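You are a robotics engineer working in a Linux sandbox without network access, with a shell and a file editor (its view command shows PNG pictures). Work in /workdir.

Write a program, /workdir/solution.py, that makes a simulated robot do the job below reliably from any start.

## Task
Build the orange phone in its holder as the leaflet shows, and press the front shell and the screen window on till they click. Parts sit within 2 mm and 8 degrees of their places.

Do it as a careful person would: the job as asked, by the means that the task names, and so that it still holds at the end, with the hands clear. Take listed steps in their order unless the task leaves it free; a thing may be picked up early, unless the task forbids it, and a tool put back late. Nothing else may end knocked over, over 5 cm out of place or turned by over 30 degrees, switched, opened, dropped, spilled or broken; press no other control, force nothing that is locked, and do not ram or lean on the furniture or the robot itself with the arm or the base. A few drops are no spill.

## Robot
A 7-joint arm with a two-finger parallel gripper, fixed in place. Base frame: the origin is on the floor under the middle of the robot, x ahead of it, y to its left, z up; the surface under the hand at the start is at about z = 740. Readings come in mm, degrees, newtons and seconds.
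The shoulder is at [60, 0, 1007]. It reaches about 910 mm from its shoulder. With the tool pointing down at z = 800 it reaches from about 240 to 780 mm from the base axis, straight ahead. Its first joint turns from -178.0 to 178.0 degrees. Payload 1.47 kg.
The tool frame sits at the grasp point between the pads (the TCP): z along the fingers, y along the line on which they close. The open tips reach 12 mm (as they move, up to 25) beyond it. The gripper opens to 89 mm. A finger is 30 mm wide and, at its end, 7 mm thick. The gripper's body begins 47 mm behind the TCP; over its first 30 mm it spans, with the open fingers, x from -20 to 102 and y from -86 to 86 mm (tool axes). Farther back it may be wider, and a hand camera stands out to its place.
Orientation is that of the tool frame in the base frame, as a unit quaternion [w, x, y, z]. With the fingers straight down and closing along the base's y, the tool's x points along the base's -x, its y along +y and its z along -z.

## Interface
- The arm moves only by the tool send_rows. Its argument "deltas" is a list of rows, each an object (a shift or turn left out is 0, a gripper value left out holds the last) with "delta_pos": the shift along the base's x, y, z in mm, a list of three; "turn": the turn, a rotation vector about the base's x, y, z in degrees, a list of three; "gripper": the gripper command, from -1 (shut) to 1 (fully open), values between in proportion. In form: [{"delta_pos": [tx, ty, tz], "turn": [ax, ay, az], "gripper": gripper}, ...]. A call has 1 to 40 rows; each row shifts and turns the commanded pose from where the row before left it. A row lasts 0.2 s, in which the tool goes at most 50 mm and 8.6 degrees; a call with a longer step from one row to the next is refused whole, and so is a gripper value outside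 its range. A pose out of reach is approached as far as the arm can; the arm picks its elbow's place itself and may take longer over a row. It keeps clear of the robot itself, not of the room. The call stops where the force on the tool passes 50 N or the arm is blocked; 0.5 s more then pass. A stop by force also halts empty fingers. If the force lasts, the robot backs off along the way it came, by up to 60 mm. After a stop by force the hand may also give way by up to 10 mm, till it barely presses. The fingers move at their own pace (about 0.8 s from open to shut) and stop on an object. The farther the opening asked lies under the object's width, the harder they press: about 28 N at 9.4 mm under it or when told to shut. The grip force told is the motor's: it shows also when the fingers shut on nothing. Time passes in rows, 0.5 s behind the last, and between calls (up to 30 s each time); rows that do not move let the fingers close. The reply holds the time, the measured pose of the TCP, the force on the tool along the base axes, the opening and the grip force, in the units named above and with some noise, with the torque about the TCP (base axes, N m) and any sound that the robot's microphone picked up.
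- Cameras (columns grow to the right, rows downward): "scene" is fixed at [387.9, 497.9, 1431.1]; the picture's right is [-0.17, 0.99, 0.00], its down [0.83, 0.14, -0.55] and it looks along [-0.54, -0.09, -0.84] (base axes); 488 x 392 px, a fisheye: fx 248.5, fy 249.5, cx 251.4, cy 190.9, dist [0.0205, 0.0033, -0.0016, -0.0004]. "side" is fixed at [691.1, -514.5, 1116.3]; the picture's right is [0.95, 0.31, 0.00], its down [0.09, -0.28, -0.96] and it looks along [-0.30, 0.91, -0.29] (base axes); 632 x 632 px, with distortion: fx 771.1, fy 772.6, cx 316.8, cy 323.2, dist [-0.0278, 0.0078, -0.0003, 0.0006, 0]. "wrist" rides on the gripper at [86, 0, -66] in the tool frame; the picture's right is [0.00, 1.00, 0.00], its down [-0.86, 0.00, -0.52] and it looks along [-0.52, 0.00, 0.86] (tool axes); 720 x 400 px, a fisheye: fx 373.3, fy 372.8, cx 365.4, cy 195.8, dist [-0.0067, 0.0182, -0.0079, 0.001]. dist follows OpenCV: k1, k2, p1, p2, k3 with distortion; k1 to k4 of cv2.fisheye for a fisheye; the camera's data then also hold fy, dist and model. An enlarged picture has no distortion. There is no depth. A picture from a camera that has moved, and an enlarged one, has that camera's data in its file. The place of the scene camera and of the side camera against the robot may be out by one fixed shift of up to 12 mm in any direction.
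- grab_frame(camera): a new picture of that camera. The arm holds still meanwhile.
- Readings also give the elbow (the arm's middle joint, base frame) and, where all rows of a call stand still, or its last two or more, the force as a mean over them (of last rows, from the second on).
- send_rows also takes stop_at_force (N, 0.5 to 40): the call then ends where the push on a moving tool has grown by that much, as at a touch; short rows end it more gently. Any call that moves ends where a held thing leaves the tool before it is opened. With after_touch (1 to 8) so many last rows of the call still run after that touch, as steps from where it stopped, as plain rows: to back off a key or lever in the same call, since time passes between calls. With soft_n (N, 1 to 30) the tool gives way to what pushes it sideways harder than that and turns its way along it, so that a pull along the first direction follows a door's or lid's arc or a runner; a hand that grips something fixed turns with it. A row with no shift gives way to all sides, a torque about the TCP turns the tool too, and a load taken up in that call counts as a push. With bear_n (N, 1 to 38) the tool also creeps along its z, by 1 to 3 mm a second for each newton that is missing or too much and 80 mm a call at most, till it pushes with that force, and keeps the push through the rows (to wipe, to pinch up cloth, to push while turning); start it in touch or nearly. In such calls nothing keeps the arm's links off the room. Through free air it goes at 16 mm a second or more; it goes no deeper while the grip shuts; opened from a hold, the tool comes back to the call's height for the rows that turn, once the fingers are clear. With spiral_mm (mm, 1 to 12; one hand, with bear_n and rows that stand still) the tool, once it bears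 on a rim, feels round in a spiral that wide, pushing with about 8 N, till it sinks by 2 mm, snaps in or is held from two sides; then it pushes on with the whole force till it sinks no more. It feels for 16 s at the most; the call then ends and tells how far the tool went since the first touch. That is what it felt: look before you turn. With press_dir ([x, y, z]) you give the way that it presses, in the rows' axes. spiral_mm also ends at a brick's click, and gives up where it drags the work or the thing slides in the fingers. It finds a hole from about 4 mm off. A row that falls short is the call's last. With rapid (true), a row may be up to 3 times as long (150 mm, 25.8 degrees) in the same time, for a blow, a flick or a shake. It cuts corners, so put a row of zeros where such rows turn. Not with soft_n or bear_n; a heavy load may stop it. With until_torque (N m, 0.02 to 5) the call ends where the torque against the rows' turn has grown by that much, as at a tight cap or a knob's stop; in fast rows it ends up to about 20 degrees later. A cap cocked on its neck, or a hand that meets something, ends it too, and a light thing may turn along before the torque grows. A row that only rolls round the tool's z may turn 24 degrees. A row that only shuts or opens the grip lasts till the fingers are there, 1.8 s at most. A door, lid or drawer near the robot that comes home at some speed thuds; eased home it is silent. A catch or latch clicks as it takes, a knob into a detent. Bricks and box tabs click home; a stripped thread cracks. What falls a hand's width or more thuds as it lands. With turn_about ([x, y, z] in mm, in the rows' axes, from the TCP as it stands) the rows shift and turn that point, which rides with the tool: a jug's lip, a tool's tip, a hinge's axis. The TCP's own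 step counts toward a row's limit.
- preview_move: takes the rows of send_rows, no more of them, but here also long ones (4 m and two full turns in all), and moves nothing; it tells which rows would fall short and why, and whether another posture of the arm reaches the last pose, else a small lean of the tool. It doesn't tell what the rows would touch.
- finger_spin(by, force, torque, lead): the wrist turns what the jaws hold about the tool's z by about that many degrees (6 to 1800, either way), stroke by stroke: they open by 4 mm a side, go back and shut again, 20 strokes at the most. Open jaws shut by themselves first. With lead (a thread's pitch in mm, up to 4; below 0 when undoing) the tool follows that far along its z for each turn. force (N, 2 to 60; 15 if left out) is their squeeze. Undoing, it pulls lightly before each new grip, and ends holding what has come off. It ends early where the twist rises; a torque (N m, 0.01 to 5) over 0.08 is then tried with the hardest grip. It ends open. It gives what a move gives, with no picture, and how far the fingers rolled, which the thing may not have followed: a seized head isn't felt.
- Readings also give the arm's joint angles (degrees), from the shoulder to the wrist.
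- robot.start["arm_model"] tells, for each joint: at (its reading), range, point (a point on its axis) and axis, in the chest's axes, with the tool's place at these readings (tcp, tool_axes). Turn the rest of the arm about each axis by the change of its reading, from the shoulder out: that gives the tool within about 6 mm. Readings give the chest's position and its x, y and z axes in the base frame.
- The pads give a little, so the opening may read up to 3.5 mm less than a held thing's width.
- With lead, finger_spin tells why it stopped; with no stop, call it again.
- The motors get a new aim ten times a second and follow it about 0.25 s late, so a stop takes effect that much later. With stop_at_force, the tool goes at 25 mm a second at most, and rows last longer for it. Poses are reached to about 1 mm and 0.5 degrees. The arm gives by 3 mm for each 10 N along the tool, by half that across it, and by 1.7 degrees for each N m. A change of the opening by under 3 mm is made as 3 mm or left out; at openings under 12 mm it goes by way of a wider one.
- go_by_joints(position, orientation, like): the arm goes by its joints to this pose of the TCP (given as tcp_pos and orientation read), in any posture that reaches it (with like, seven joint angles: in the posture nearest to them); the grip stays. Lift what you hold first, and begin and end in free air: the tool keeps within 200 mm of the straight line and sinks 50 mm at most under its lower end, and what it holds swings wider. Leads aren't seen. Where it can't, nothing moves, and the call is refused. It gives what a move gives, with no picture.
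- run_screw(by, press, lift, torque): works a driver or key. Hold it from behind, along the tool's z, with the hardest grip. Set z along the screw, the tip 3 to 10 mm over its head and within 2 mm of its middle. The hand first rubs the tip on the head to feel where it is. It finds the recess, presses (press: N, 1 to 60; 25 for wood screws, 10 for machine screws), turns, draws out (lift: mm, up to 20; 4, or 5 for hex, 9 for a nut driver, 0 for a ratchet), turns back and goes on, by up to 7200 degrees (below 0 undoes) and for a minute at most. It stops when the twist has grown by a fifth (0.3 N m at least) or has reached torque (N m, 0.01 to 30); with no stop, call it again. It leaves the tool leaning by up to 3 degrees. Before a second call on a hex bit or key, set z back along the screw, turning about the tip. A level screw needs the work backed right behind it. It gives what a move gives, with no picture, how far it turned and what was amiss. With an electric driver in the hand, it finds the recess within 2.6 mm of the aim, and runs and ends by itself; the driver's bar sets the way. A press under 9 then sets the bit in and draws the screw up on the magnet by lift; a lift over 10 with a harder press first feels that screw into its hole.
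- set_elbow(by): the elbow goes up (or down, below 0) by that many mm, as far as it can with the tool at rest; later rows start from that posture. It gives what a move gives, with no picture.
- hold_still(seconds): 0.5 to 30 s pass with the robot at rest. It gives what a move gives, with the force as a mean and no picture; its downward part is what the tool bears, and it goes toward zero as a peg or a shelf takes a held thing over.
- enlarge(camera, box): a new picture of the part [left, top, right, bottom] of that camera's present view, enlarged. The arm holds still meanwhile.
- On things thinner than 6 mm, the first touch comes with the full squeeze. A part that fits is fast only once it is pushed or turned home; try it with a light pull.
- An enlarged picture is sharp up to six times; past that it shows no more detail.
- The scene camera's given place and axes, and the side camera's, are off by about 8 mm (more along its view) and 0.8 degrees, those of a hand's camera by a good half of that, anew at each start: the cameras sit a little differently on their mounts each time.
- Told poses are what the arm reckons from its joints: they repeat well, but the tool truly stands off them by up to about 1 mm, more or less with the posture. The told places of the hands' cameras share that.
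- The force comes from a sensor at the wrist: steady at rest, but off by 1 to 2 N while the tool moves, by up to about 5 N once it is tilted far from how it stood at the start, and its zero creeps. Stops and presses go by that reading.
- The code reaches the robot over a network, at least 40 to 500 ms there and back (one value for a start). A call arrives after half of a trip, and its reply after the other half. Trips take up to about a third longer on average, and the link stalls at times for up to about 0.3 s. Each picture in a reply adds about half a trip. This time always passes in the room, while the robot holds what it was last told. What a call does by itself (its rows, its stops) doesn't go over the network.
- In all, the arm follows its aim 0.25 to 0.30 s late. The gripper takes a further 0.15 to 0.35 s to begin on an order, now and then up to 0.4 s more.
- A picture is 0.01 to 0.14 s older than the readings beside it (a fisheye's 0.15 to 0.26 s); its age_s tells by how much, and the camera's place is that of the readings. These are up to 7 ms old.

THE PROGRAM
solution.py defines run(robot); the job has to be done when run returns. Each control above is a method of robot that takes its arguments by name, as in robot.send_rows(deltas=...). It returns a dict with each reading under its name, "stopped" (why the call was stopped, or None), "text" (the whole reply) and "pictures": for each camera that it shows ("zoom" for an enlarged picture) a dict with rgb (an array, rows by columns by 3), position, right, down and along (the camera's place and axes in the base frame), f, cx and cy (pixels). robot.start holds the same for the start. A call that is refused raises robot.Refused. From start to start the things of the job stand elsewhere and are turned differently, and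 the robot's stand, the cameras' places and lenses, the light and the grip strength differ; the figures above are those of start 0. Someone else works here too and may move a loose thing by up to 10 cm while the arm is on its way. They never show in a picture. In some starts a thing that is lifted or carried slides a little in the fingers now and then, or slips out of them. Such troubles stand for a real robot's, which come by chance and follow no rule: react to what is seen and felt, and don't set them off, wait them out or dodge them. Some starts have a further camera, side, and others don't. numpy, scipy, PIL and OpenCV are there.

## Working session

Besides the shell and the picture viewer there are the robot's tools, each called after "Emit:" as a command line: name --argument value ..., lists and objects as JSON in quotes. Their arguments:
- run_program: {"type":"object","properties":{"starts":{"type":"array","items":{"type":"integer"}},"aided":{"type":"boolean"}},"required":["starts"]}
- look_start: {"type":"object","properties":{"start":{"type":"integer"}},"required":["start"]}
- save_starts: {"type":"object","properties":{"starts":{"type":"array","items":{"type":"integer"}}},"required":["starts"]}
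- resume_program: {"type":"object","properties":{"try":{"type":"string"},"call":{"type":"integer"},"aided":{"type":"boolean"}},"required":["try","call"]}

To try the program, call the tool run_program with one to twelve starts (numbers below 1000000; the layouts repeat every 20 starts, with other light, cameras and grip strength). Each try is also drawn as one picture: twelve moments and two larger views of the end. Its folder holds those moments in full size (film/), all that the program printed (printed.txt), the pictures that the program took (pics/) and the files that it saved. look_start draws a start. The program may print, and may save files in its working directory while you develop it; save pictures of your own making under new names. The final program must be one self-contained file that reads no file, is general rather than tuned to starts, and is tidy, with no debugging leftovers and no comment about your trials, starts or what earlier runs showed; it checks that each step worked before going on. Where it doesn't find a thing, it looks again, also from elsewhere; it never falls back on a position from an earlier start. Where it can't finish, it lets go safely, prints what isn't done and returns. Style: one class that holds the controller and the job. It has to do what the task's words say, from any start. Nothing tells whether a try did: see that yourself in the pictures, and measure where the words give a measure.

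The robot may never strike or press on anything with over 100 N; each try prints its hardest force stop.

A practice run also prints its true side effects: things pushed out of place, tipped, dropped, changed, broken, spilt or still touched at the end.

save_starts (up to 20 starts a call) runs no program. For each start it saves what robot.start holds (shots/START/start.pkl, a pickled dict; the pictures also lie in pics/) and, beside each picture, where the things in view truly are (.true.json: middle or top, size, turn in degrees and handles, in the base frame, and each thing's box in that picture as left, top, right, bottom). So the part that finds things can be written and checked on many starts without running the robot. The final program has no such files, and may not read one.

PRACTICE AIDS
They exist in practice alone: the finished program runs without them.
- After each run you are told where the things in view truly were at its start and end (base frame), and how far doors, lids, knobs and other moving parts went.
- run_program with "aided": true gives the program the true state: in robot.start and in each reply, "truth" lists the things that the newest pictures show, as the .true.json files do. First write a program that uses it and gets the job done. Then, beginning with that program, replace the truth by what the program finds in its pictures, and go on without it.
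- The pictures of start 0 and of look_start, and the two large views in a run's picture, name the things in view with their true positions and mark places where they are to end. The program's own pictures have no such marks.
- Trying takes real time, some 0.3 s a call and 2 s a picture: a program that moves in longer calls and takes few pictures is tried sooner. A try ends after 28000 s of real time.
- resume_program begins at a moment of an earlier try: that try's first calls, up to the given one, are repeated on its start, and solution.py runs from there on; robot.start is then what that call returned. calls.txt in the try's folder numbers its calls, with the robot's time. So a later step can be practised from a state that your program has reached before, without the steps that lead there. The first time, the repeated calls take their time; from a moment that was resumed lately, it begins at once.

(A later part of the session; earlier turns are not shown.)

```bash
cd /workdir; cat src/a_head.py
```

```text
"""Builds the orange phone in its holder, part by part as the leaflet shows.

Lengths are in mm and angles in degrees. Poses are 4 x 4 matrices. Every part has its origin in the
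middle of its underside, with y toward the earpiece end of the phone and z up.
"""
import re
from functools import lru_cache
from itertools import islice, product

import cv2
import numpy as np
from scipy.ndimage import gaussian_filter1d, median_filter
from scipy.optimize import least_squares, linprog
from scipy.spatial.transform import Rotation

SHOULDER = (60, 0, 1007)
TABLE = 740.0
MAT_TOP, HOLDER_TOP, POST_TOP = TABLE + 6, TABLE + 10, TABLE + 13

MAT, WOOD, ORANGE, GREEN = (70, 110, 150), (110, 80, 55), (200, 105, 55), (60, 110, 70)
BLACK, KEY, GREY, SILVER, GOLD = (50, 50, 50), (85, 85, 85), (140, 140, 135), (205, 200, 190), (215, 175, 80)

# Cues: how the colour changes from just outside an outline to just inside it.
LIGHTER, DARKER = (.33, .33, .33), (-.33, -.33, -.33)
WARMER, COOLER, REDDER = (.5, 0, -.5), (-.5, 0, .5), (1, 0, 0)
LESS_BLUE, MORE_GREEN, GREENER, PALER, ANY = (0, 0, -1), (0, 1, 0), (-.6, .5, -.6), (.4, 0, .6), (0, 0, 0)


def face(x, y, width, length, height, colour, cue, foot=None, corner=.6, wheel=False):
    """A patch of a part as seen from above; a length of 0 makes it a disc, and a wheel is a disc on its rim.

    Its outline shows at `height`, and at `foot` on the side that faces the camera. Without a cue
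    the outline is not measured.
    """
    return dict(x=x, y=y, width=width, length=length, height=height, colour=colour, cue=cue,
                foot=height if foot is None else foot, corner=corner, wheel=wheel)


HOUSING_POCKETS = {
    'cell': (0, -14, 38, 56), 'motor': (16, 27, 8, 16), 'ringer': (-12, 28, 20, 0),
    'earphone connector': (-19, 47.5, 8, 13), 'camera': (2, 47, 10, 10),
    'left diode': (-11, 60, 9, 9), 'right diode': (11, 60, 9, 9),
    'mouthpiece': (11, -60.3, 8, 0), 'charging connector': (-7, -60.3, 13, 8), 'aerial': (0, -49, 44, 8)}
BOARD_POCKETS = {'earpiece': (0, 58.5, 15, 7), 'screen': (0, 24, 44, 56),
                 'number pad': (0, -43.5, 44, 37), 'call keys': (0, -14.5, 44, 16)}
HOLDER_STOPS = ([(x, y, 7.92, 19.9) for x in (-33.3, 33.3) for y in (-48, 48)]
                + [(0, y, 29.9, 7.92) for y in (-72.3, 72.3)])
CONTACTS = [face(x, y, 6.05, 0, 1.1, SILVER, LIGHTER) for x in (-14, 0, 14) for y in (-56.5, -47.85, -39.2, -30.55, -14.5)]
DIODE = [face(0, 0, 9, 9, 4.1, SILVER, ANY, corner=.9), face(0, 0, 6.5, 0, 4.6, GOLD, LESS_BLUE, 4.2)]

FACES = {
    'holder': [face(0, 0, 82, 160, 0, SILVER, None)]
    + [face(*stop, 3.3, BLACK, DARKER, 0, 1) for stop in HOLDER_STOPS],
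    'housing': [face(0, 0, 58, 136, 6, ORANGE, WARMER, 0, 6), face(0, 0, 54.4, 132.4, 4, GREY, COOLER, 6, 10)]
    + [face(x, y, w + .7, l and l + .7, 4, ORANGE, LESS_BLUE, corner=.8) for x, y, w, l in HOUSING_POCKETS.values()]
    + [face(x, y, 8, 9, 8.4, ORANGE, None) for x in (-22.5, 22.5) for y in (-62, 62)],
    'cell': [face(0, 0, 37.7, 55.7, 6, SILVER, REDDER, 0, .9), face(0, 19.7, 38, 16.6, 6, (55, 90, 165), None),
             face(0, 18.5, 27, 5.5, 6, (150, 165, 200), None), face(0, -17, 24, 8, 6, GREY, None)]
    + [face(0, y, 27, 3.6, 6, GREY, None) for y in (3.7, -2.4)]
    + [face(x, 26.3, 3, 3, 6, GOLD, WARMER, corner=.4) for x in (-12, -7, -2)],
    'motor': [face(0, 0, 8, 16, 5.5, (50, 95, 165), (-1, 0, .3), 0, .9), face(0, 0, 5, 7, 5.9, SILVER, REDDER, corner=.4)],
    'ringer': [face(0, 0, 20, 0, 3.6, BLACK, LESS_BLUE, 0), face(0, 0, 15.1, 0, 5.8, SILVER, LIGHTER)],
    'earphone connector': [face(0, 0, 8, 13, 5.5, (75, 145, 85), (0, .5, -.5), 0, .9),
                           face(0, 0, 2, 9, 5.9, GOLD, REDDER, corner=.4)],
    'camera': [face(0, 0, 10, 10, 5.5, BLACK, LESS_BLUE, 0, .9), face(0, 0, 7, 7, 5.9, GOLD, REDDER, corner=.4)],
    'left diode': DIODE,
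    'right diode': DIODE,
    'mouthpiece': [face(0, 0, 8, 0, 5.7, (175, 60, 55), WARMER, 0), face(0, 0, 4.5, 0, 5.9, GOLD, MORE_GREEN)],
    'charging connector': [face(0, 0, 12.7, 7.7, 5.5, SILVER, REDDER, 0, .9)]
    + [face(x, 0, 1.35, 3.1, 5.9, BLACK, DARKER, corner=.3) for x in (-3.15, 3.15)],
    'aerial': [face(0, 0, 44, 8, 5.5, (205, 160, 60), WARMER, 0, .9)]
    + [face(0, y, 36.2, 1.3, 5.9, ORANGE, (.3, -1, 0), corner=.3) for y in (-2, 2)],
    'board': [face(0, 0, 50, 127, 3, GREEN, GREENER, 0, 3)]
    + [face(x, y, w + .7, l + .7, 3, GREEN, ANY, corner=1.5) for x, y, w, l in BOARD_POCKETS.values()]
    + CONTACTS + [face(x, 60, 3.25, 0, 3, BLACK, ANY) for x in (-21.5, 21.5)],
    'contacts': [face(0, 0, 50, 127, 3, GREEN, None)] + CONTACTS,
    'earpiece': [face(0, 0, 15, 7, 3.6, GREY, REDDER, 0, .9), face(0, 0, 11, 3.6, 3.8, BLACK, DARKER, corner=.4)],
    'screen': [face(0, 0, 43.25, 55.3, 4, SILVER, REDDER), face(0, 0, 40.75, 51.6, 4, BLACK, DARKER)],
    'number pad': [face(0, 0, 44, 37, 2.1, GREY, REDDER, 0, 1.5), face(0, 0, 41.45, 34.4, 7.4, KEY, DARKER, 2.4, 2.5)]
    + [face(x, y, 2.5, 4, 7.4, SILVER, None) for x in (-14, 0, 14) for y in (-13, -4.3, 4.3, 13)]
    + [face(x, 0, .7, 34.6, 7.4, BLACK, DARKER, corner=.35) for x in (-7.05, 7.05)]
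    + [face(0, y, 41.6, .7, 7.4, BLACK, DARKER, corner=.35) for y in (-8.8, 0, 8.8)],
    'call keys': [face(0, 0, 44, 16, 2.1, GREY, REDDER, 0, 1.5), face(0, 0, 41.45, 13.4, 7.4, KEY, DARKER, 2.4, 2.5),
                  face(-2.1, 0, 4.3, 0, 7.4, SILVER, LIGHTER), face(-2.1, 0, 2.6, 0, 7.4, KEY, DARKER),
                  face(2.3, 0, 3.4, 4.2, 7.4, GREY, None), face(-14, 0, 9, 2.6, 7.4, (85, 140, 95), None),
                  face(14, 0, 9, 2.6, 7.4, (160, 90, 85), None)]
    + [face(x, 0, .7, 11, 7.4, BLACK, DARKER, corner=.35) for x in (-7.05, 7.05)],
    'shell': [face(0, 0, 57.8, 135.8, 9.9, BLACK, LESS_BLUE, 0, 7), face(0, 24, 53, 59.4, 11.05, ORANGE, WARMER, 9.9, 3),
              face(0, 24, 48, 56.8, 9.9, BLACK, COOLER, 11.05, 1.5)]
    + [face(0, y, w, l, 9.9, MAT, None) for y, w, l in ((-43.5, 42.8, 35.85), (-14.5, 42.8, 14.9), (24, 39.85, 49.85))]
    + [face(0, y, 12, .7, 9.9, SILVER, LIGHTER, corner=.3) for y in (58, 59.6, 61.2)],
    'window': [face(0, 0, 46.8, 55.9, 1, (115, 128, 145), PALER, 0)],
}


def size_of(faces):
    height = 6 if faces is DIODE else round(max(f['height'] for f in faces))
    return faces[0]['width'], faces[0]['length'] or faces[0]['width'], height


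def tumbled(name):
    """The looks of a stray part on any ground: top up and, if it is small, on its back, a side or an end.

    A plain face has its longer side along x.
    """
    body, *marks = FACES[name]
    looks = {(name, 'top'): [body if body['cue'] is PALER else {**body, 'cue': ANY}, *marks]}
    long, short = sorted(size_of(FACES[name])[:2], reverse=True)
    thick = max(f['height'] for f in FACES[name]) - .2
    if short < 30:
        sides = {'back': (long, short * bool(body['length']), thick), 'side': (long, thick, short)}
        if short < long < 20:
            sides['end'] = short, thick, long
        looks.update({(name, side): [face(0, 0, *size, body['colour'], ANY, 0, .9)] for side, size in sides.items()})
    return looks


LOOKS = {name: tumbled(name) for name in FACES}
LOOKS['ringer']['ringer', 'side'] = [face(0, 0, 20, 5.8, 20, BLACK, None), face(0, .9, 20, 4, 10, BLACK, ANY, wheel=True),
                                     face(0, -2, 15.1, 1.8, 10, SILVER, REDDER, corner=.4, wheel=True)]
FACES.update({look: faces for looks in LOOKS.values() for look, faces in looks.items()})
SIZES = {name: size_of(faces) for name, faces in FACES.items()}

# Solid blocks (x, y, width, length, bottom, top) of the things that aren't simply a box.
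BLOCKS = {
    'holder': [(0, 0, 82, 160, -10, 0)] + [(*stop, 0, 3.3) for stop in HOLDER_STOPS],
    'housing': [(0, 0, 58, 136, 0, 4)]
    + [block for s in (-1, 1) for block in (
        (28.1 * s, 0, 1.8, 136, 0, 6), (0, 67.1 * s, 58, 1.8, 0, 6), (22.5 * s, 62, 8, 9, 0, 8.4),
        (22.5 * s, -62, 8, 9, 0, 8.4), (21.5 * s, 60, 2.4, 2.4, 0, 13), (26 * s, -60, 1.6, 6, 0, 12))],
    'number pad': [(0, 0, 44, 37, 0, 2.4), (0, 0, 41.45, 34.4, 0, 7.4)],
    'call keys': [(0, 0, 44, 16, 0, 2.4), (0, 0, 41.45, 13.4, 0, 7.4)],
    'shell': [(0, y, 58, length, 0, 9.9) for y, length in ((-64.7, 6.6), (-23.8, 3.6), (-4, 6.1), (58.45, 19.1))]
    + [block for s in (-1, 1) for block in ((25.2 * s, 0, 7.6, 136, 0, 9.9), (20.7 * s, 24, 1.6, 50, 0, 9.9),
                                            (25.25 * s, 24, 2.5, 59.4, 0, 11.05), (0, 24 + 29.05 * s, 53, 1.3, 0, 11.05))],
}

# The leaflet's steps: what each part goes on, where it sits there, and the height of the edge it has to pass.
STEPS = {
    'housing': ('holder', (0, 0, 0), 3.3),
    **{name: ('housing', (*HOUSING_POCKETS[name][:2], 2), 4) for name in HOUSING_POCKETS},
    'board': ('housing', (0, 0, 8.4), 13),
    **{name: ('board', (*BOARD_POCKETS[name][:2], 1.1), 3) for name in BOARD_POCKETS},
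    'shell': ('housing', (0, 0, 6), 13),
    'window': ('shell', (0, 24, 9.9), 13.05),
}

# How to hold a part: the hand's yaws against it and its leans in order of choice, the height of the fingertips on
# the part, and the top and width of what they pinch. A leaning hand holds by the fingers' lower corners, which
# keeps the fingers off the neighbours.
ACROSS, ALONG, STEEP, SHALLOW = (0, 180), (-90, 90), (25, 30, 35, 20), (10, 15, 20, 25, 30)
GRIPS = {
    'housing': (ACROSS, SHALLOW, 1.5, 6, 58),
    'cell': (ACROSS, (15, 20, 25, 30, 35), 3.4, 6, 38),
    'motor': (ACROSS, STEEP, 3.4, 5.7, 8),
    'ringer': ((-38,), (*STEEP, 39), 1.4, 3.6, 20),
    'earphone connector': (ACROSS, (30, 35, 25), 3.3, 5.7, 8),
    'camera': (ACROSS, STEEP, 2.4, 5.7, 10),
    'left diode': (ALONG, (30, 25, 35), 1.9, 4.2, 9),
    'right diode': (ALONG, (30, 25, 35), 1.9, 4.2, 9),
    'mouthpiece': (ALONG, STEEP, 2.4, 5.7, 8),
    'charging connector': (ALONG, STEEP, 3.3, 5.7, 8),
    'aerial': (ACROSS, STEEP, 3.3, 5.7, 44),
    'board': (ACROSS, SHALLOW, -1.5, 3, 50),
    'earpiece': (ACROSS, STEEP, 1.4, 3.7, 15),
    'screen': (ACROSS, SHALLOW, 1.5, 4, 44),
    'number pad': (ACROSS, (15, 20, 25, 10), 3.6, 7.4, 41.6),
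    'call keys': (ACROSS, (20, 25, 15), 3.6, 7.4, 41.6),
    'shell': (ACROSS, SHALLOW, 3, 9.9, 58),
    'window': (ACROSS, (0,), -2, 1, 46.8),
}

# These go in inner edge first, as the outer finger has to stay above the housing's rim.
TIPPED = {'left diode': 6.5, 'right diode': 6.5, 'mouthpiece': -6.5}

# Beside these, the fingertips have to be above the housing's rim before they open.
WIDE = ('cell', 'aerial')

# A part that is to be rolled onto its next face is taken at this lean.
ROLL_LEAN = 58

# How far the fingertips have to get below the top of a stray part for a sure grip.
FIRM_BITE = 2.3
CHART_GRAIN = .7

# How far the parts that carry others can shift and turn in their seats.
PLAY = {'housing': (.45, .4), 'board': (1.1, .8), 'shell': (.6, .4)}

# In the housing, the board's contacts are the only marks on it that can't be taken for other edges.
MARKS = {'board': 'contacts'}

# Where a fingertip feels whether a part is down, if not in the middle of its top.
FEEL_AT = {'housing': (0, 0, 2), 'board': (0, 4, 1.1), 'number pad': (0, 0, 7.4), 'call keys': (0, 0, 7.4),
           'shell': (0, 9.3, 11.05)}
CLICKING = ('shell', 'window')
UNPROPPED = ('housing', 'shell')
COVERED = {'board': 'housing', 'shell': 'board'}
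FELT_FLAT = ('screen', 'number pad', 'call keys', *CLICKING)
TURNS = (0, 180, 30, -30, 60, 90, -60, -90, 120, -120, 150, -150)
ATTEMPTS = 6

# How far each joint is to stay from the ends of its range. The first and the fourth keep the arm off its own base.
JOINT_MARGINS = np.array([19, 5, 5, 12, 5, 5, 8])

# Places in the holder's frame from above which the mats on its two sides are in view.
LOOKOUTS = [(-165, -110), (-165, 20), (165, 20), (165, -110)]
SPARE_LOOKOUTS = [(240, -40), (90, -40), (-90, -40), (-240, -40)]

# The leaflet stands behind the holder and leans back, and other people's things stand beyond the left mat.
# These corners of the hand have to stay clear of them.
LEAFLET_FOOT, LEAFLET_SLOPE, MATS_END, MATS_FRONT, CLUTTER_HEIGHT = 135, .36, -290, -150, 55
HAND = [(x, s * y, z) for x, y, z in ((102, 30, -47), (102, 30, -77), (20, 86, -47), (-58, 35, -84), (-55, 55, -230))
        for s in (-1, 1)]


def pose(shift=(0, 0, 0), turn=(0, 0, 0)):
    matrix = np.eye(4)
    matrix[:3, :3] = Rotation.from_rotvec(turn, degrees=True).as_matrix()
    matrix[:3, 3] = shift
    return matrix


def shifted(matrix, shift):
    return pose(shift) @ matrix


def raised(matrix, height):
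    return shifted(matrix, (0, 0, max(0, height - matrix[2, 3])))


def apply(matrix, points):
    return np.asarray(points, float) @ matrix[:3, :3].T + matrix[:3, 3]


def inverse(matrix):
    return np.linalg.inv(matrix)


def turn_of(matrix):
    return Rotation.from_matrix(matrix[:3, :3]).as_rotvec(degrees=True)


def yaw_of(matrix):
    return np.degrees(np.arctan2(matrix[1, 0], matrix[0, 0]))


def bearing_of(matrix):
    return np.degrees(np.arctan2(matrix[1, 3], matrix[0, 3] - SHOULDER[0]))


def distance(one, other):
    """How far apart two poses are, seen from above."""
    return np.linalg.norm(one[:2, 3] - other[:2, 3])


def attitude(yaw, lean):
    """Fingers down and leaning toward the camera's side, which at a yaw of 0 is +y."""
    down = np.eye(4)
    down[:3, :3] = [[0, 1, 0], [1, 0, 0], [0, 0, -1]]
    return pose(turn=(0, 0, yaw)) @ pose(turn=(lean, 0, 0)) @ down


def lookout(bearing):
    """A tool pose high above the table, with the camera looking down."""
    return pose(SHOULDER, (0, 0, bearing - 90)) @ pose((0, 420, 95)) @ attitude(0, 30)


def tip_at(point, yaw, lean, opening):
    """The tool pose that puts the lowest place midway between the fingertips on a point."""
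    tool = attitude(yaw, lean)
    return shifted(tool, np.asarray(point) - apply(tool, (-15 * np.sign(lean), 0, finger_reach(opening))))


def finger_reach(opening):
    """How far the fingertips stand beyond the TCP; they swing on links of 55 mm."""
    return np.sqrt(55 ** 2 - ((opening - 18) / 2) ** 2) - 29.95


def is_small(name):
    return min(SIZES[name][:2]) < 30


def is_round(name):
    return not FACES[name][0]['length']


def any_turn(name):
    return [0] if is_round(name) else range(-180, 180, 10 if max(SIZES[name]) < 25 else 6)


def blocks_of(name):
    width, length, height = SIZES[name]
    return BLOCKS.get(name, [(0, 0, width, length, 0, height)])


def underside(name, where):
    """Points spread over the underside of a part."""
    across, along = np.array(SIZES[name][:2]) / 2 - (1 if is_small(name) else 2.5)
    return apply(where, [(x, y, 0) for x in np.linspace(-across, across, int(across) + 3)
                         for y in np.linspace(-along, along, int(along) + 3) if not is_round(name) or np.hypot(x, y) <= across])


def finger_blocks(opening):
    tip = finger_reach(opening)
    return [block for s in (-1, 1) for block in ((0, s * (opening / 2 + 3.5), 30, 7, tip - 22, tip),
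< truncated lines 306-411 >
....sign((across * outward).sum(1, keepdims=True))
    steps = np.arange(-round(reach) - 4, round(reach) + 4.1, .5)
    line = pixels[:, None] + across[:, None] * steps[:, None]
    profile = np.mean([sample(view['image'], line + along[:, None] * k) for k in (-3, -1.5, 0, 1.5, 3)], axis=0)
    edge = contrast(-2 * gaussian_filter1d(profile, 2, axis=1, order=1), cues[:, None])
    peaks = (edge >= np.roll(edge, 1, 1)) & (edge >= np.roll(edge, -1, 1))
    best = np.argmax((edge * peaks * np.exp(-.5 * (steps / reach) ** 2))[:, 8:-8], 1) + 8
    index = np.arange(len(best))
    before, strength, after = edge[index, best - 1], edge[index, best], edge[index, best + 1]
    offset = steps[best] + np.clip(.25 * (before - after) / np.minimum(before - 2 * strength + after, -1e-6), -.5, .5)
    return pixels + across * offset[:, None], across, strength * peaks[index, best]


def fit(view, name, guess, slack, solids=(), span=0., yaws=(0,)):
    """Fits a part's outlines to a picture. Returns its pose and the share of the outline that was found.

    `slack` is how far each of the three shifts and three turns may be off from the guess. `span` and
    `yaws` widen the first search; `solids` may hide the part.
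    """
    view, outline, eye = prepared(view, name), outline_of(name), view['camera'][:3, 3]
    near = ((apply(inverse(guess), eye)[:2] - outline[:, :2]) * outline[:, 2:4]).sum(1) > 0
    points = np.c_[outline[:, :2], np.where(near, outline[:, 5], outline[:, 4])]
    placed = apply(guess, points)
    seen = in_picture(view, project(view, placed), 8) & ~hidden(placed, eye, solids)
    seen &= ~hidden(placed, eye, [(guess, BLOCKS.get(name, []))], -.3)
    if seen.sum() < 12:
        return guess, 0.
    points, normals, cues = points[seen], np.c_[outline[seen, 2:4], np.zeros(seen.sum())], outline[seen, 6:9]
    pixel = np.linalg.norm(placed[seen] - eye, axis=1).mean() / view['focal'][0]
    grain = max(.3, 1.5 * pixel, span / 20)
    change = np.zeros(6)
    if span:
        soft = cv2.GaussianBlur(view['image'], (0, 0), max(.7, .5 * grain / pixel))
        ticks = np.arange(-round(span / grain), round(span / grain) + 1) * grain
        shifts = np.array([(x, y, 0) for x in ticks for y in ticks])
        few, best = slice(None, None, 1 + len(points) // 160), -np.inf
        for yaw in yaws:
            inside, outside = (sample(soft, project(view, apply(guess, apply(
                pose(turn=(0, 0, yaw)), points[few] + side * normals[few]) + shifts[:, None])))
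                for side in (-grain, grain))
            score = np.tanh(contrast(inside - outside, cues[few]) / 30).mean(1) - np.hypot(*shifts.T[:2]) / span / 30
            if score.max() > best:
                best, change = score.max(), np.r_[shifts[score.argmax()], 0, 0, yaw]

    def moved(by):
        return guess @ pose(by[:3], by[3:])

    stiffness = np.diag(1 / np.square(slack))
    for reach in np.maximum(np.array([2.5, 1.5, .8, .8]) * grain / pixel, 2):
        edges, across, strength = find_edges(view, moved(change), points, normals, cues, reach)

        def misses(by):
            return ((project(view, apply(moved(by), points)) - edges) * across).sum(1)

        slope = np.array([misses(change + 1e-3 * axis) - misses(change) for axis in np.eye(6)]).T * 1e3
        for _ in range(5):
            miss = misses(change)
            weight = np.tanh(np.maximum(strength, 0) / 4) ** 2 / (1 + (miss / max(.5, reach / 5)) ** 2)
            weighted = slope.T * weight
            change -= np.linalg.solve(weighted @ slope + stiffness, weighted @ miss + stiffness @ change)
    found = (abs(misses(change)) < max(1., .15 / pixel)) * np.tanh(np.maximum(strength, 0) / 3)
    inner = outline[seen, 9] > 0
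    if inner.any() and not inner.all():
        # A part has to show its marks, and against the mat its outer outline too.
        around = sample(view['image'], project(view, apply(moved(change), points + 3 * normals))[None, ~inner])
        if name != 'holder' and is_mat(around).mean() > .5:
            return moved(change), min(found.mean(), 2 * found[inner].mean(), 2 * found[~inner].mean())
        if is_small(name):
            return moved(change), min(found.mean(), 2 * found[inner].mean())
    return moved(change), found.mean()


def freedom(name, across, up, yaw, tilt=0):
    """The slack of a fit. A round part has no yaw to measure."""
    return np.maximum([across, across, up, tilt, tilt, yaw * (not is_round(name))], .01)


def fit_loosely(view, name, guess, solids, span, yaws):
    """Fits a part at the guessed height and tilt, or at others if that fits clearly better."""
    where, found = fit(view, name, guess, freedom(name, 5, 0, 5), solids, span, yaws)
    raised, found_raised = fit(view, name, where, freedom(name, 5, 5, 5), solids, 1.5)
    if found_raised > found + .1:
        where, found = raised, found_raised
    tilted, found_tilted = fit(view, name, where, freedom(name, 5, 5, 5, 8), solids, 2)
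    return (tilted, found_tilted) if found_tilted > found + .15 else (where, found)


def fit_holder(view, guess, span):
    """Fits the holder while the camera's place on the hand, and so its distance from the holder, is in doubt."""
    ray = guess[:3, 3] - view['camera'][:3, 3]
    fits = []
    for farther in (0, -6, 6, -12, 12, -18, 18, -24, 24):
        where = shifted(guess, farther * ray / np.linalg.norm(ray))
        for reach, yaws in ((span, (-3, -1.5, 0, 1.5, 3)), (2, (0,))):
            where, found = fit(view, 'holder', where, (10, 10, 10, 2, 2, 3), view['fingers'], reach, yaws)
        fits.append((where, found))
        if found > .95:
            break
    return max(fits, key=lambda item: item[1])


def crossing(eyes, points):
    """The point nearest to all the lines of sight from these eyes through these points."""
    rays = np.subtract(points, eyes)
    rays /= np.linalg.norm(rays, axis=1, keepdims=True)
    across = np.eye(3) - rays[:, :, None] * rays[:, None]
    return np.linalg.solve(across.sum(0), np.einsum('nij,nj->i', across, eyes))


def tints(image):
    """Two hues and a faint brightness, all zero on the mat, so that shadows and gloss count little."""
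    def raw(colours):
        red, green, blue = np.moveaxis(np.float32(colours), -1, 0)
        total = red + green + blue
        return np.stack([(red - blue) / (total + 30), (green - (red + blue) / 2) / (total + 30), .1 * np.log(total + 30)], -1)

    return raw(image) - raw(MAT)


def ground_point(eye, direction, height):
    return eye + direction * (height - eye[2]) / direction[2]


def spot(view, name, yaws, height):
    """Places in a picture that look like the part lying at that height, as (likeness, pose), best first."""
    grain = .7 if max(SIZES[name]) < 25 else 1.4
    template = template_of(name, grain)
    eye, top = view['camera'][:3, 3], height + np.median([f['height'] for f in FACES[name]])
    middle = ground_point(eye, view['camera'][:3, 2], top)
    ticks = np.arange(-view['field'], view['field'], grain)
    grid = np.stack([*np.meshgrid(ticks, ticks), np.zeros((len(ticks),) * 2)], -1)
    corner = np.array(template.shape[1::-1]) // 2
    found = []
    for yaw in yaws:
        plane = pose(middle, (0, 0, yaw))
        pixels = project(view, apply(plane, grid))
        plan = sample(view['image'], pixels) * view['balance']
        plan[~in_picture(view, pixels, 0)] = MAT
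        pattern = cv2.matchTemplate(plan[..., 0], template[..., 0], cv2.TM_CCOEFF_NORMED)
        unlike = cv2.matchTemplate(tints(plan), tints(template), cv2.TM_SQDIFF) / np.square(tints(template)).sum()
        likeness = .45 * pattern + .55 * (1 - unlike)
        for _ in range(3):
            _, best, _, at = cv2.minMaxLoc(likeness)
            found.append((best, plane @ pose((*ticks[at + corner], height - top))))
            cv2.circle(likeness, at, int(corner.min()), -1, -1)
    return sorted(found, key=lambda item: -item[0])


def arrivals(before, after, name, known):
    """Points at which something like the part has turned up between two pictures from one place, likeliest first.

    `known` holds the corners of the things that are known to have come or gone.
    """
    eye, grain, near = after['camera'][:3, 3], .5, np.ones((5, 5))
    ticks = np.arange(-after['field'], after['field'], grain)
    grid = np.stack([*np.meshgrid(ticks, ticks), np.zeros((len(ticks),) * 2)], -1)
    grid += ground_point(eye, after['camera'][:3, 2], HOLDER_TOP)
    plans, shown = [], True
    for view in (before, after):
        pixels = project(view, grid)
        plans.append(cv2.GaussianBlur(sample(view['image'], pixels) * after['balance'], (0, 0), .8))
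        shown &= in_picture(view, pixels, 2)
    old, new = np.log(np.float32(plans) + 25)
    # The arm's shadow changes broad areas.
    window = int(2.5 * min(SIZES[name][:2]) + 24) // 4
    shade = median_filter((new - old)[4::8, 4::8], (window, window, 1))
    new -= cv2.resize(shade, new.shape[:2])
    # What the earlier picture shows a millimetre away doesn't count as a change.
    change = np.linalg.norm(new - np.clip(new, cv2.erode(old, near), cv2.dilate(old, near)), axis=-1) * shown
    changed = (change > .13).astype(np.uint8)
    for corners in known:
        spots = np.array([ground_point(eye, corner - eye, HOLDER_TOP) for corner in corners]) - grid[0, 0]
        hull = cv2.convexHull(np.int32(spots[:, :2] / grain))
        cv2.polylines(cv2.fillConvexPoly(changed, hull, 0), [hull], True, 0, 7)
    changed = cv2.morphologyEx(changed, cv2.MORPH_OPEN, np.ones((3, 3)))
    count, labels = cv2.connectedComponents(cv2.morphologyEx(changed, cv2.MORPH_CLOSE, near))
    palette, area, found = tints([f['colour'] for f in FACES[name]]), np.prod(SIZES[name][:2]) / grain ** 2, []
    for blob in (labels == label for label in range(1, count)):
        unlike = np.linalg.norm(tints(plans[1][blob])[:, None] - palette, axis=-1).min(1)
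        weight = change[blob] * np.exp(-(unlike / .16) ** 2)
        point = np.average(grid[blob], 0, weight + 1e-3)
        if blob.sum() < 5 * area and weight.sum() > area / 100 and not hidden(point[None], eye, after['fingers'], 3)[0]:
            found.append((weight.sum() / max(area, blob.sum()), point))
    return [point for score, point in sorted(found, key=lambda item: -item[0]) if score > .04]


def stands_out(view, look, where):
    """The share of a look's outer outline that has the part's one colour inside and another outside."""
    outline = outline_of(look)
    outline = outline[outline[:, 9] == 0]
    inside, outside = (np.log(sample(view['image'], project(view, apply(where, np.c_[
        outline[:, :2] + side * outline[:, 2:4], outline[:, 4]]))[None])[0] * view['balance'] + 25) for side in (-.7, 1.2))
    colour = np.median(inside, axis=0)
    off = colour - np.log(np.add(FACES[look][0]['colour'], 25))
    likeness = np.clip(2.5 - abs(off.mean()) / .35 - np.linalg.norm(off - off.mean()) / .25, 0, 1)
    return likeness * np.mean(np.linalg.norm(outside - colour, axis=1) > .06 + 1.5 * np.linalg.norm(inside - colour, axis=1))


def askew(view, look, guess):
    """Poses round a guess at which a part's outlines match a picture: level ones near by, then any."""
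    view, outline, eye = prepared(view, look), outline_of(look), view['camera'][:3, 3]
    outline = outline[::1 + len(outline) // 130]
    points, normals = outline[:, [0, 1, 4]], outline[:, 2:5] * (1, 1, 0)
    grain = max(SIZES[look]) ** .6 / 10
    soft = cv2.GaussianBlur(view['image'], (0, 0), .6 * grain * view['focal'][0] / np.linalg.norm(guess[:3, 3] - eye))
    shifts = np.array([(x, y, 0) for x in range(-15, 16) for y in range(-15, 16)]) * 1.2 * grain
    offsets = (project(view, guess[:3, 3] + shifts) - project(view, guess[:3, 3]))[:, None]
    steepest, matches, plain = np.degrees(np.arctan2(25, SIZES[look][1::-1])), [], []
    for share, way in [(0, 0)] + [(share, np.radians(way)) for share in (.3, .65, 1) for way in range(0, 360, 45)]:
        tilt = share * steepest * (np.cos(way), np.sin(way))
        for yaw in range(-40, 41, 4):
            where = guess @ pose(turn=(0, 0, yaw)) @ pose(turn=(*tilt, 0))
            inside, outside = (sample(soft, project(view, apply(where, points + side * normals)) + offsets)
                               for side in (-grain, grain))
            score = np.tanh(contrast(inside - outside, outline[:, 6:9]) / 15).mean(1)
            matches.append((score.max(), shifted(where, shifts[score.argmax()])))
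            if not share:
                score -= np.hypot(*shifts.T[:2]) / grain / 60
                plain.append((score.max(), shifted(where, shifts[score.argmax()])))
    return [where for found, count in ((plain, 2), (matches, 6))
            for _, where in sorted(found, key=lambda match: -match[0])[:count]]


def fit_askew(view, look, guess, solids):
    """Fits a long part that may lie turned, and tilted against something."""
    def refined(where):
        for _ in range(3):
            where, found = fit(view, look, where, freedom(look, 5, 5, 5, 8), solids, 2.5, (-2, 0, 2))
        return where, found

    best = max(map(refined, askew(view, look, guess)), key=lambda item: item[1])
    for rise, pitch, roll in [*np.diag([6, 6, 8]), *np.diag([-6, -6, -8]), (6, 6, 0), (6, -6, 0), (-6, 6, 0), (-6, -6, 0)]:
        if .35 < best[1] < .85:
            best = max(best, refined(shifted(best[0], (0, 0, rise)) @ pose(turn=(pitch, roll, 0))), key=lambda item: item[1])
    return best


def recognise(view, name, guess, solids, span):
    """Tries all the looks of a stray part near a guessed pose. Returns the best as (score, look, pose)."""
    if not is_small(name):
        where, found = fit_askew(view, (name, 'top'), guess, solids)
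        return found, (name, 'top'), where
    fits = []
    for look in LOOKS[name]:
        width, length, _ = SIZES[look]
        widest = 180 if look == ('ringer', 'side') else 45 if width == length else 90
        yaws = [0] if is_round(look) else np.arange(-widest, widest, min(7.5, 120 / max(width, length)))
        where, found = fit(view, look, guess, freedom(look, 5, 1, 90), solids, span, yaws)
        if look[1] == 'top' and width >= 20 and found < .8:
            tilted, found_tilted = fit_askew(view, look, guess, solids)
            if found_tilted > max(.6, found + .1):
                where, found = tilted, found_tilted
        marked = (look[1] == 'top') * np.clip(4 * found - 1.5, 0, 1)
        fits.append(((found + stands_out(view, look, where)) / 2 + .3 * marked, look, where))
    score, look, where = max(fits, key=lambda item: item[0])
    if look == ('call keys', 'top'):
        # Only the red and the green lettering tell the two ends apart.
        lettering = [[(side * x, y, 7.4) for x in np.linspace(10, 18, 25) for y in (-1, 0, 1)] for side in (-1, 1)]
        left, right = sample(view['image'], project(view, apply(where, lettering))).mean(1) @ (1, -1, 0)
        where = where @ pose(turn=(0, 0, 180 * (left > right)))
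    return score, look, where
```

```bash
cd /workdir; sed -n 304,413p src/a_head.py; cat src/z_dev.py
```

```text
    tip = finger_reach(opening)
    return [block for s in (-1, 1) for block in ((0, s * (opening / 2 + 3.5), 30, 7, tip - 22, tip),
                                                 (0, s * (opening / 2 + 14), 34, 28, -47, tip - 22))]


@lru_cache
def finger_points(opening):
    """Points on the ends of the fingers and on the sides that a leaning hand turns down."""
    points = []
    for _, middle, width, thickness, root, end in finger_blocks(opening):
        section = ([(-width / 2, z) for z in np.arange(root, end, 2)]
                   + [(x, end) for x in np.arange(-width / 2, width / 2 + 1, 2)])
        points += [(x, middle + y, z) for y in np.linspace(-thickness / 2, thickness / 2, int(thickness / 1.7)) for x, z in section]
    return np.array(points)


def outline_of(name):
    """Samples along a part's outlines. Columns: x, y, normal (2), far height, near height, cue (3), inner."""
    spacing = np.clip(max(SIZES[name]) / 20, .7, 2.5)
    rows = []
    for f in FACES[name]:
        if f['cue'] is None:
            continue
        if f['length']:
            samples = []
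            for nx, ny in ((0, 1), (1, 0), (0, -1), (-1, 0)):
                half = (f['width'] if ny else f['length']) / 2 - f['corner']
                for t in np.linspace(-half, half, int(2 * half / spacing) + 2):
                    samples.append((nx * f['width'] / 2 + t * ny, ny * f['length'] / 2 + t * nx, nx, ny))
        else:
            angles = np.linspace(0, 2 * np.pi, max(12, int(np.pi * f['width'] / spacing)), endpoint=False)
            samples = [(np.cos(a) * f['width'] / 2, np.sin(a) * f['width'] / 2, np.cos(a), np.sin(a)) for a in angles]
        inner = bool(rows)
        for x, y, nx, ny in samples:
            bulge = np.sqrt(f['width'] ** 2 / 4 - x ** 2) if f['wheel'] and ny else 0
            rows.append((x + f['x'], y + f['y'], nx, ny, f['height'] + bulge, f['foot'] - bulge, *f['cue'], inner))
    return np.array(rows)


def template_of(name, grain):
    """The part from above on its ground, at `grain` mm a pixel."""
    fine = 4 / grain
    columns, rows = (2 * int((side / 2 + 3) / grain) + 1 for side in SIZES[name][:2])
    image = np.full((4 * rows, 4 * columns, 3), WOOD if name == 'holder' else MAT, np.float32)
    y, x = np.mgrid[:4 * rows, :4 * columns]
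    x, y = (x + .5 - 2 * columns) / fine, (y + .5 - 2 * rows) / fine
    for f in FACES[name]:
        dx, dy = abs(x - f['x']), abs(y - f['y'])
        inside = (dx < f['width'] / 2) & (dy < f['length'] / 2) if f['length'] else np.hypot(dx, dy) < f['width'] / 2
        image[inside] = f['colour']
    return cv2.GaussianBlur(cv2.resize(image, (columns, rows), interpolation=cv2.INTER_AREA), (0, 0), .8)


def project(view, points):
    local = apply(inverse(view['camera']), points)
    flat = local[..., :2] / np.maximum(local[..., 2:], 1e-3)
    if view['fisheye'] is not None:
        radius = np.maximum(np.linalg.norm(flat, axis=-1, keepdims=True), 1e-9)
        angle = np.arctan(radius)
        flat = flat / radius * angle * np.polyval([*view['fisheye'][::-1], 1], angle ** 2)
    return view['centre'] + view['focal'] * flat


def sample(image, pixels):
    pixels = pixels.astype(np.float32)
    return cv2.remap(np.float32(image), pixels[..., 0], pixels[..., 1], cv2.INTER_LINEAR, borderMode=cv2.BORDER_REPLICATE)


def in_picture(view, pixels, margin):
    return ((pixels > margin) & (pixels < np.array(view['image'].shape[1::-1]) - 1 - margin)).all(-1)


def hidden(points, eye, solids, grow=1.):
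    """Which points lie behind one of the solids, each a pose with its blocks, as seen from the eye."""
    covered = np.zeros(len(points), bool)
    for where, blocks in solids:
        start, end = apply(inverse(where), points), apply(inverse(where), eye)
        ray = end - start + 1e-9
        for x, y, width, length, bottom, top in blocks:
            low = (np.array([x - width / 2 - grow, y - length / 2 - grow, bottom]) - start) / ray
            high = (np.array([x + width / 2 + grow, y + length / 2 + grow, top - .3]) - start) / ray
            covered |= np.maximum(np.minimum(low, high).max(1), 0) < np.minimum(np.maximum(low, high).min(1), 1)
    return covered


def is_mat(colours):
    return colours[..., 2] > 1.35 * colours[..., 0] + 8


def contrast(change, cues):
    return np.where(cues.any(-1), (change * cues).sum(-1), np.linalg.norm(change, axis=-1) / 1.7)


def prepared(view, name):
    """A clear part shows by raising the weakest of the three colours, whatever it lies on."""
    if FACES[name][0]['cue'] is not PALER:
        return view
    return {**view, 'image': np.repeat((view['image'] * view['balance']).min(-1, keepdims=True), 3, -1)}


def find_edges(view, where, points, normals, cues, reach):
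    """Looks across each outline sample for its edge: the pixel found, the normal and the edge's strength."""
    pixels = project(view, apply(where, points))
    along = project(view, apply(where, points + .1 * np.cross((0, 0, 1), normals))) - pixels
    along /= np.linalg.norm(along, axis=1, keepdims=True)
    across = along[:, ::-1] * (-1, 1)
    outward = project(view, apply(where, points + .1 * normals)) - pixels
    across *= np.sign((across * outward).sum(1, keepdims=True))
    steps = np.arange(-round(reach) - 4, round(reach) + 4.1, .5)
    line = pixels[:, None] + across[:, None] * steps[:, None]


import pickle,os,sys,time,re
np.set_printoptions(precision=2,suppress=True,linewidth=200)
_fit=fit; _n=[0]; _B=[None]; _Q=[0]
def V(a): return '['+' '.join('%.2f'%x for x in a)+']'
def HP(M): R=inverse(_B[0].holder)@M; return V(R[:3,3])+V(turn_of(R))
def fit(view,name,guess,slack,solids=(),span=0.,yaws=(0,)):
    M,f=_fit(view,name,guess,slack,solids,span,yaws)
    if _Q[0]: return M,f
    _n[0]+=1; D=inverse(guess)@M; H=_B[0].holder; R=M if H is None else inverse(H)@M
    print('   fit#%d %s f=%.2f d=%s %s at %s %s'%(_n[0],name if isinstance(name,str) else '/'.join(name),f,V(D[:3,3]),V(turn_of(D)),V(R[:3,3]),V(turn_of(R))))
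    if 'id' not in view:
        view['id']=_n[0]; cv2.imwrite('img%04d.jpg'%_n[0],view['image'].astype(np.uint8)[:,:,::-1],[1,97])
    pickle.dump(dict(view={k:v for k,v in view.items() if k!='image'},name=name,guess=guess,slack=slack,solids=solids,span=span,yaws=yaws,M=M,f=f),open('fit%04d.pkl'%_n[0],'wb'))
    return M,f
_arr=arrivals
def arrivals(before,after,name,known):
    r=_arr(before,after,name,known); b=_B[0]; print('   arrivals#%d'%b.robot.n,[V(apply(inverse(b.holder),p)[:2]) for p in r[:5]])
    pickle.dump([before,after],open('survey_%d.pkl'%b.robot.n,'wb')); return r
_rec=recognise
def recognise(*a):
    r=_rec(*a); print('   recognise %.2f %s %s'%(r[0],r[1][1],HP(r[2]))); return r
NM={'phone cell':'cell','vibrator motor':'motor','rear camera':'camera','torch diode':'left diode','aerial strip':'aerial','mouthpiece capsule':'mouthpiece','main board':'board','phone screen':'screen','call key strip':'call keys','rear housing':'housing'}
class Spy:
    def __init__(s,r): s.r=r; s.Refused=r.Refused; s.start=r.start; s.n=0
    def __getattr__(s,k):
        def f(**kw):
            try: r=getattr(s.r,k)(**kw)
            except s.r.Refused as e: print('   REFUSED',k,e); raise
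            s.n+=1
            if r.get('truth') is not None and _B[0].cur:
                b=_B[0]; T=r['truth']; T=T['things'] if isinstance(T,dict) else T
                T=sorted(T,key=lambda t:np.linalg.norm(np.subtract(t['centre'],b.reply['tcp_pos'])))
                for t in T:
                    if NM.get(t['name'],t['name'])==b.cur.replace('right diode','left diode') and k=='enlarge':
                        print('   TRUE',V(apply(inverse(b.holder),t['centre'])),'yaw %.0f'%((t['yaw']-yaw_of(b.holder)+180)%360-180),'tilt',t.get('tilt'),t['foot_top_z']); break
            if 'tcp_pos' in r and k!='enlarge':
                known={'stopped','text','clock','tcp_pos','orientation','contact_force','torque','opening','grip_force','joint angles','elbow','pictures','chest position','chest axes','truth','stops so far'}
                ex={a:str(b)[:90] for a,b in r.items() if a not in known and not a.startswith(('mean','joints allow','stopped in row'))}
                st=re.sub(r'stopped in row (\d+): the force on the tool changed by as much.*',r'T\1',r['stopped'] or '')[:330]
                print('      %d %s t=%.1f p=%s F=%s o=%s %s %s %s'%(s.n,k[:4],r['clock'],r['tcp_pos'],r['contact_force'],r['opening'],np.round(r['joint angles']).astype(int).tolist() if k!='send_rows' or len(kw['deltas'])>9 and 'stop_at_force' not in kw else '',st,ex or ''))
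            return r
        return f
def toss(b,name):
    g=b.rng; a=apply(inverse(b.holder),(b.tool()@b.held)[:3,3]); t=g.uniform(0,1); t=1 if g.uniform()<.15 else t
    if name=='board' and GAP: t=g.uniform(.62,.9)
    p=a*(1-t)+apply(inverse(b.holder),b.seat(name)[:3,3])*t+(*g.uniform(-1,1,2)*(25 if is_small(name) else 12),0); p[1]=np.clip(p[1],-140,85 if is_small(name) else 45); p[2]=0
    for i in range(30):
        lean=g.choice([-30,-20,0,25,55]) if is_small(name) else np.degrees(np.arcsin(abs(b.held[0,2])))+g.uniform(-8,8)
        T=attitude(yaw_of(b.aim)-90+g.uniform(-1,1)*(50 if is_small(name) else 12),lean); T=shifted(T,apply(b.holder,p)-(T@b.held)[:3,3]); T[2,3]+=b.clear_height()-750+max(4,30*np.sin(np.radians(-lean)))
        if b.reaches(T): break
    print('TOSS',name,V(p),lean); del b.loose[name]
    b.move((shifted(b.aim,(0,0,15)),8),*b.route(shifted(b.aim,(0,0,15)),T,12),settle=2); b.move(opening=b.width+8); b.summary.append('toss'); return False
def wrap(b,k):
    o=getattr(b,k)
    def f(*a,**kw):
        if k=='rub' and b.held is None: print('   RUB',V(a[0]))
        if k in('assemble','pick','inspect','insert','check','recover'): print('%s %s'%(k.upper(),a[0]))
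        if k=='release': print('RELEASE',b.cur)
        if k=='rescue': print('RESCUE',a[0],HP(a[1]),a[2]); b.n_res+=1
        if k=='examine': print('EXAMINE',HP(a[1]),a[2])
        if k=='review' and a[0] in COVERED: print('REVIEW')
        if k=='assemble':
            if b.cur!=a[0]: b.n_ins=b.n_pick=b.n_res=0; b.t0=time.time()
            b.cur=a[0]
        if k in('assemble','check','recover'): save(b)
        if k=='candidates': _Q[0]=1
        if k=='pick': b.n_pick+=1
        if k=='insert' and a[0] in b.tosses: b.tosses.remove(a[0]); return toss(b,a[0])
        r=o(*a,**kw)
        if k=='free_grips' and a[2]<1: r=list(islice(r,5))
        _Q[0]=0
        if k=='rub' and b.held is not None: D=inverse(b.seat(b.cur))@b.tool()@b.held; print('   touch Wiggle part-seat %s %s'%(V(D[:3,3]),V(turn_of(D))))
        if k=='touch':
            extra='tip %.2f'%(b.fingertip_height()-b.holder[2,3])
            if b.held is not None:
                D=inverse(b.seat(b.cur))@b.tool()@b.held; extra='part-seat %s %s'%(V(D[:3,3]),V(turn_of(D))); b.n_ins+=1
            elif b.cur: extra+=' proud %.2f'%(b.fingertip_height()-apply(b.seat(b.cur),FEEL_AT.get(b.cur,(0,0,SIZES[b.cur][2])))[2]-b.felt_bias*(b.cur in FELT_FLAT))
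            print('   touch',r,extra)
        elif k=='candidates': print('   cand',a[0],[('%.2f'%s,V((inverse(b.holder)@w)[:2,3]),round(yaw_of(inverse(b.holder)@w))) for s,w in r[:3]])
        elif k=='inspect': print('   inspect',None if r is None else HP(r[0]))
        elif k=='examine': print('   examine',None if r is None else (r[1][1],HP(r[2])))
        elif k=='drag': print('   drag',r,HP(b.loose[a[0][0]])); b.summary+=['drag']*r
        elif k=='free_grips' and a[2]<1: print('   grips',[(round(yaw_of(g)-90),round(np.degrees(np.arccos(-g[2,2]))),round(_),'%.1f'%apply(g,(-15,0,finger_reach(w)))[2]) for g,w,_ in r[:6]])
        elif k=='pick':
            x=''
            if b.held is not None: x='low %.2f lean %.0f dz 0'%(apply(inverse(b.held),[(x,0,finger_reach(b.reply['opening'])) for x in(-15,15)])[:,2].min(),np.degrees(np.arcsin(b.held[0,2]))*1)
            print('   pick',r,x)
        elif k=='assemble':
            ok=a[0] in b.fitted
            print('=> %s %s off %s picks %d touches %d t=%.0f real %.0f'%(a[0],ok,V(b.fitted[a[0]][:2,3]) if ok else '',b.n_pick,b.n_ins,b.reply['clock'],time.time()-b.t0))
            if ok or not r: b.summary.append('%s%s:%d/%d%s'%('' if r else 'FAIL ',a[0][:7],b.n_pick,b.n_ins,'R%d'%b.n_res if b.n_res else ''))
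        elif k=='calibrate': X=inverse(b.mount)@b.hand_eye; print('CAL',r,X[:3,3],turn_of(X),b.holder[:3,3])
        elif k=='take_stock': pickle.dump(b.overviews,open('survey_0.pkl','wb')); print('STOCK',len(b.homes),len(b.overviews))
        elif k in('insert','find_holder','check','press','recover'): print('  ',k,r)
        if k=='swing' and not r: print('   NOSWING',b.reply['joint angles']); b.summary.append('noswing')
        if k=='insert' and not r: b.summary.append('LOST')
        if k=='assemble' and not r and GOON and a[0] not in('housing','board','shell'): b.fitted[a[0]]=np.eye(4); return True
        return r
    setattr(b,k,f)
GOON=True; TOSS=None; GAP=False
def save(b):
    d={k:v for k,v in b.__dict__.items() if k!='robot' and not callable(v) and k not in('overviews','reply','lens','before')}
    d['reply']={k:v for k,v in b.reply.items() if k!='pictures'}
    pickle.dump(d,open('state_%d.pkl'%b.robot.n,'wb')); print('   state',b.robot.n)
def run(robot):
    spy=Spy(robot)
    b=_B[0]=PhoneBuilder(spy); b.cur=None; b.summary=[]; b.rng=np.random.default_rng(int(robot.start['pictures']['wrist']['rgb'].sum()))
    b.tosses=list(TOSS(b.rng)) if TOSS else []
    for k in('assemble','pick','inspect','press','insert','release','check','touch','calibrate','find_holder','candidates','rub','recover','examine','rescue','review','free_grips','take_stock','drag','swing'): wrap(b,k)
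    so=sys.stdout; sys.stdout=open('log.txt','w',buffering=1)
    try: b.build()
    except Exception:
        import traceback; traceback.print_exc(file=sys.stdout); b.summary.append('CRASH '+traceback.format_exc()[-300:])
    finally:
        sys.stdout=so; print(' '.join(s for s in b.summary if not s.endswith((':1/1',':1/2'))),'| fitted',len(b.fitted))
def only(b):
    need=set(b.tosses)|{'housing'}|set(EXTRA)
    if need&{'earpiece','screen','number pad','call keys','shell','window'}: need.add('board')
    if 'window' in need: need.add('shell')
    for name in STEPS:
        for i in range(5):
            if name in need and name not in b.fitted and not b.assemble(name): return
EXTRA=[]
def short(): PhoneBuilder.finish=only
SMALL=[n for n in HOUSING_POCKETS if n!='cell']
BIG=['cell','board','screen','number pad','call keys','earpiece','shell','window','housing']
```

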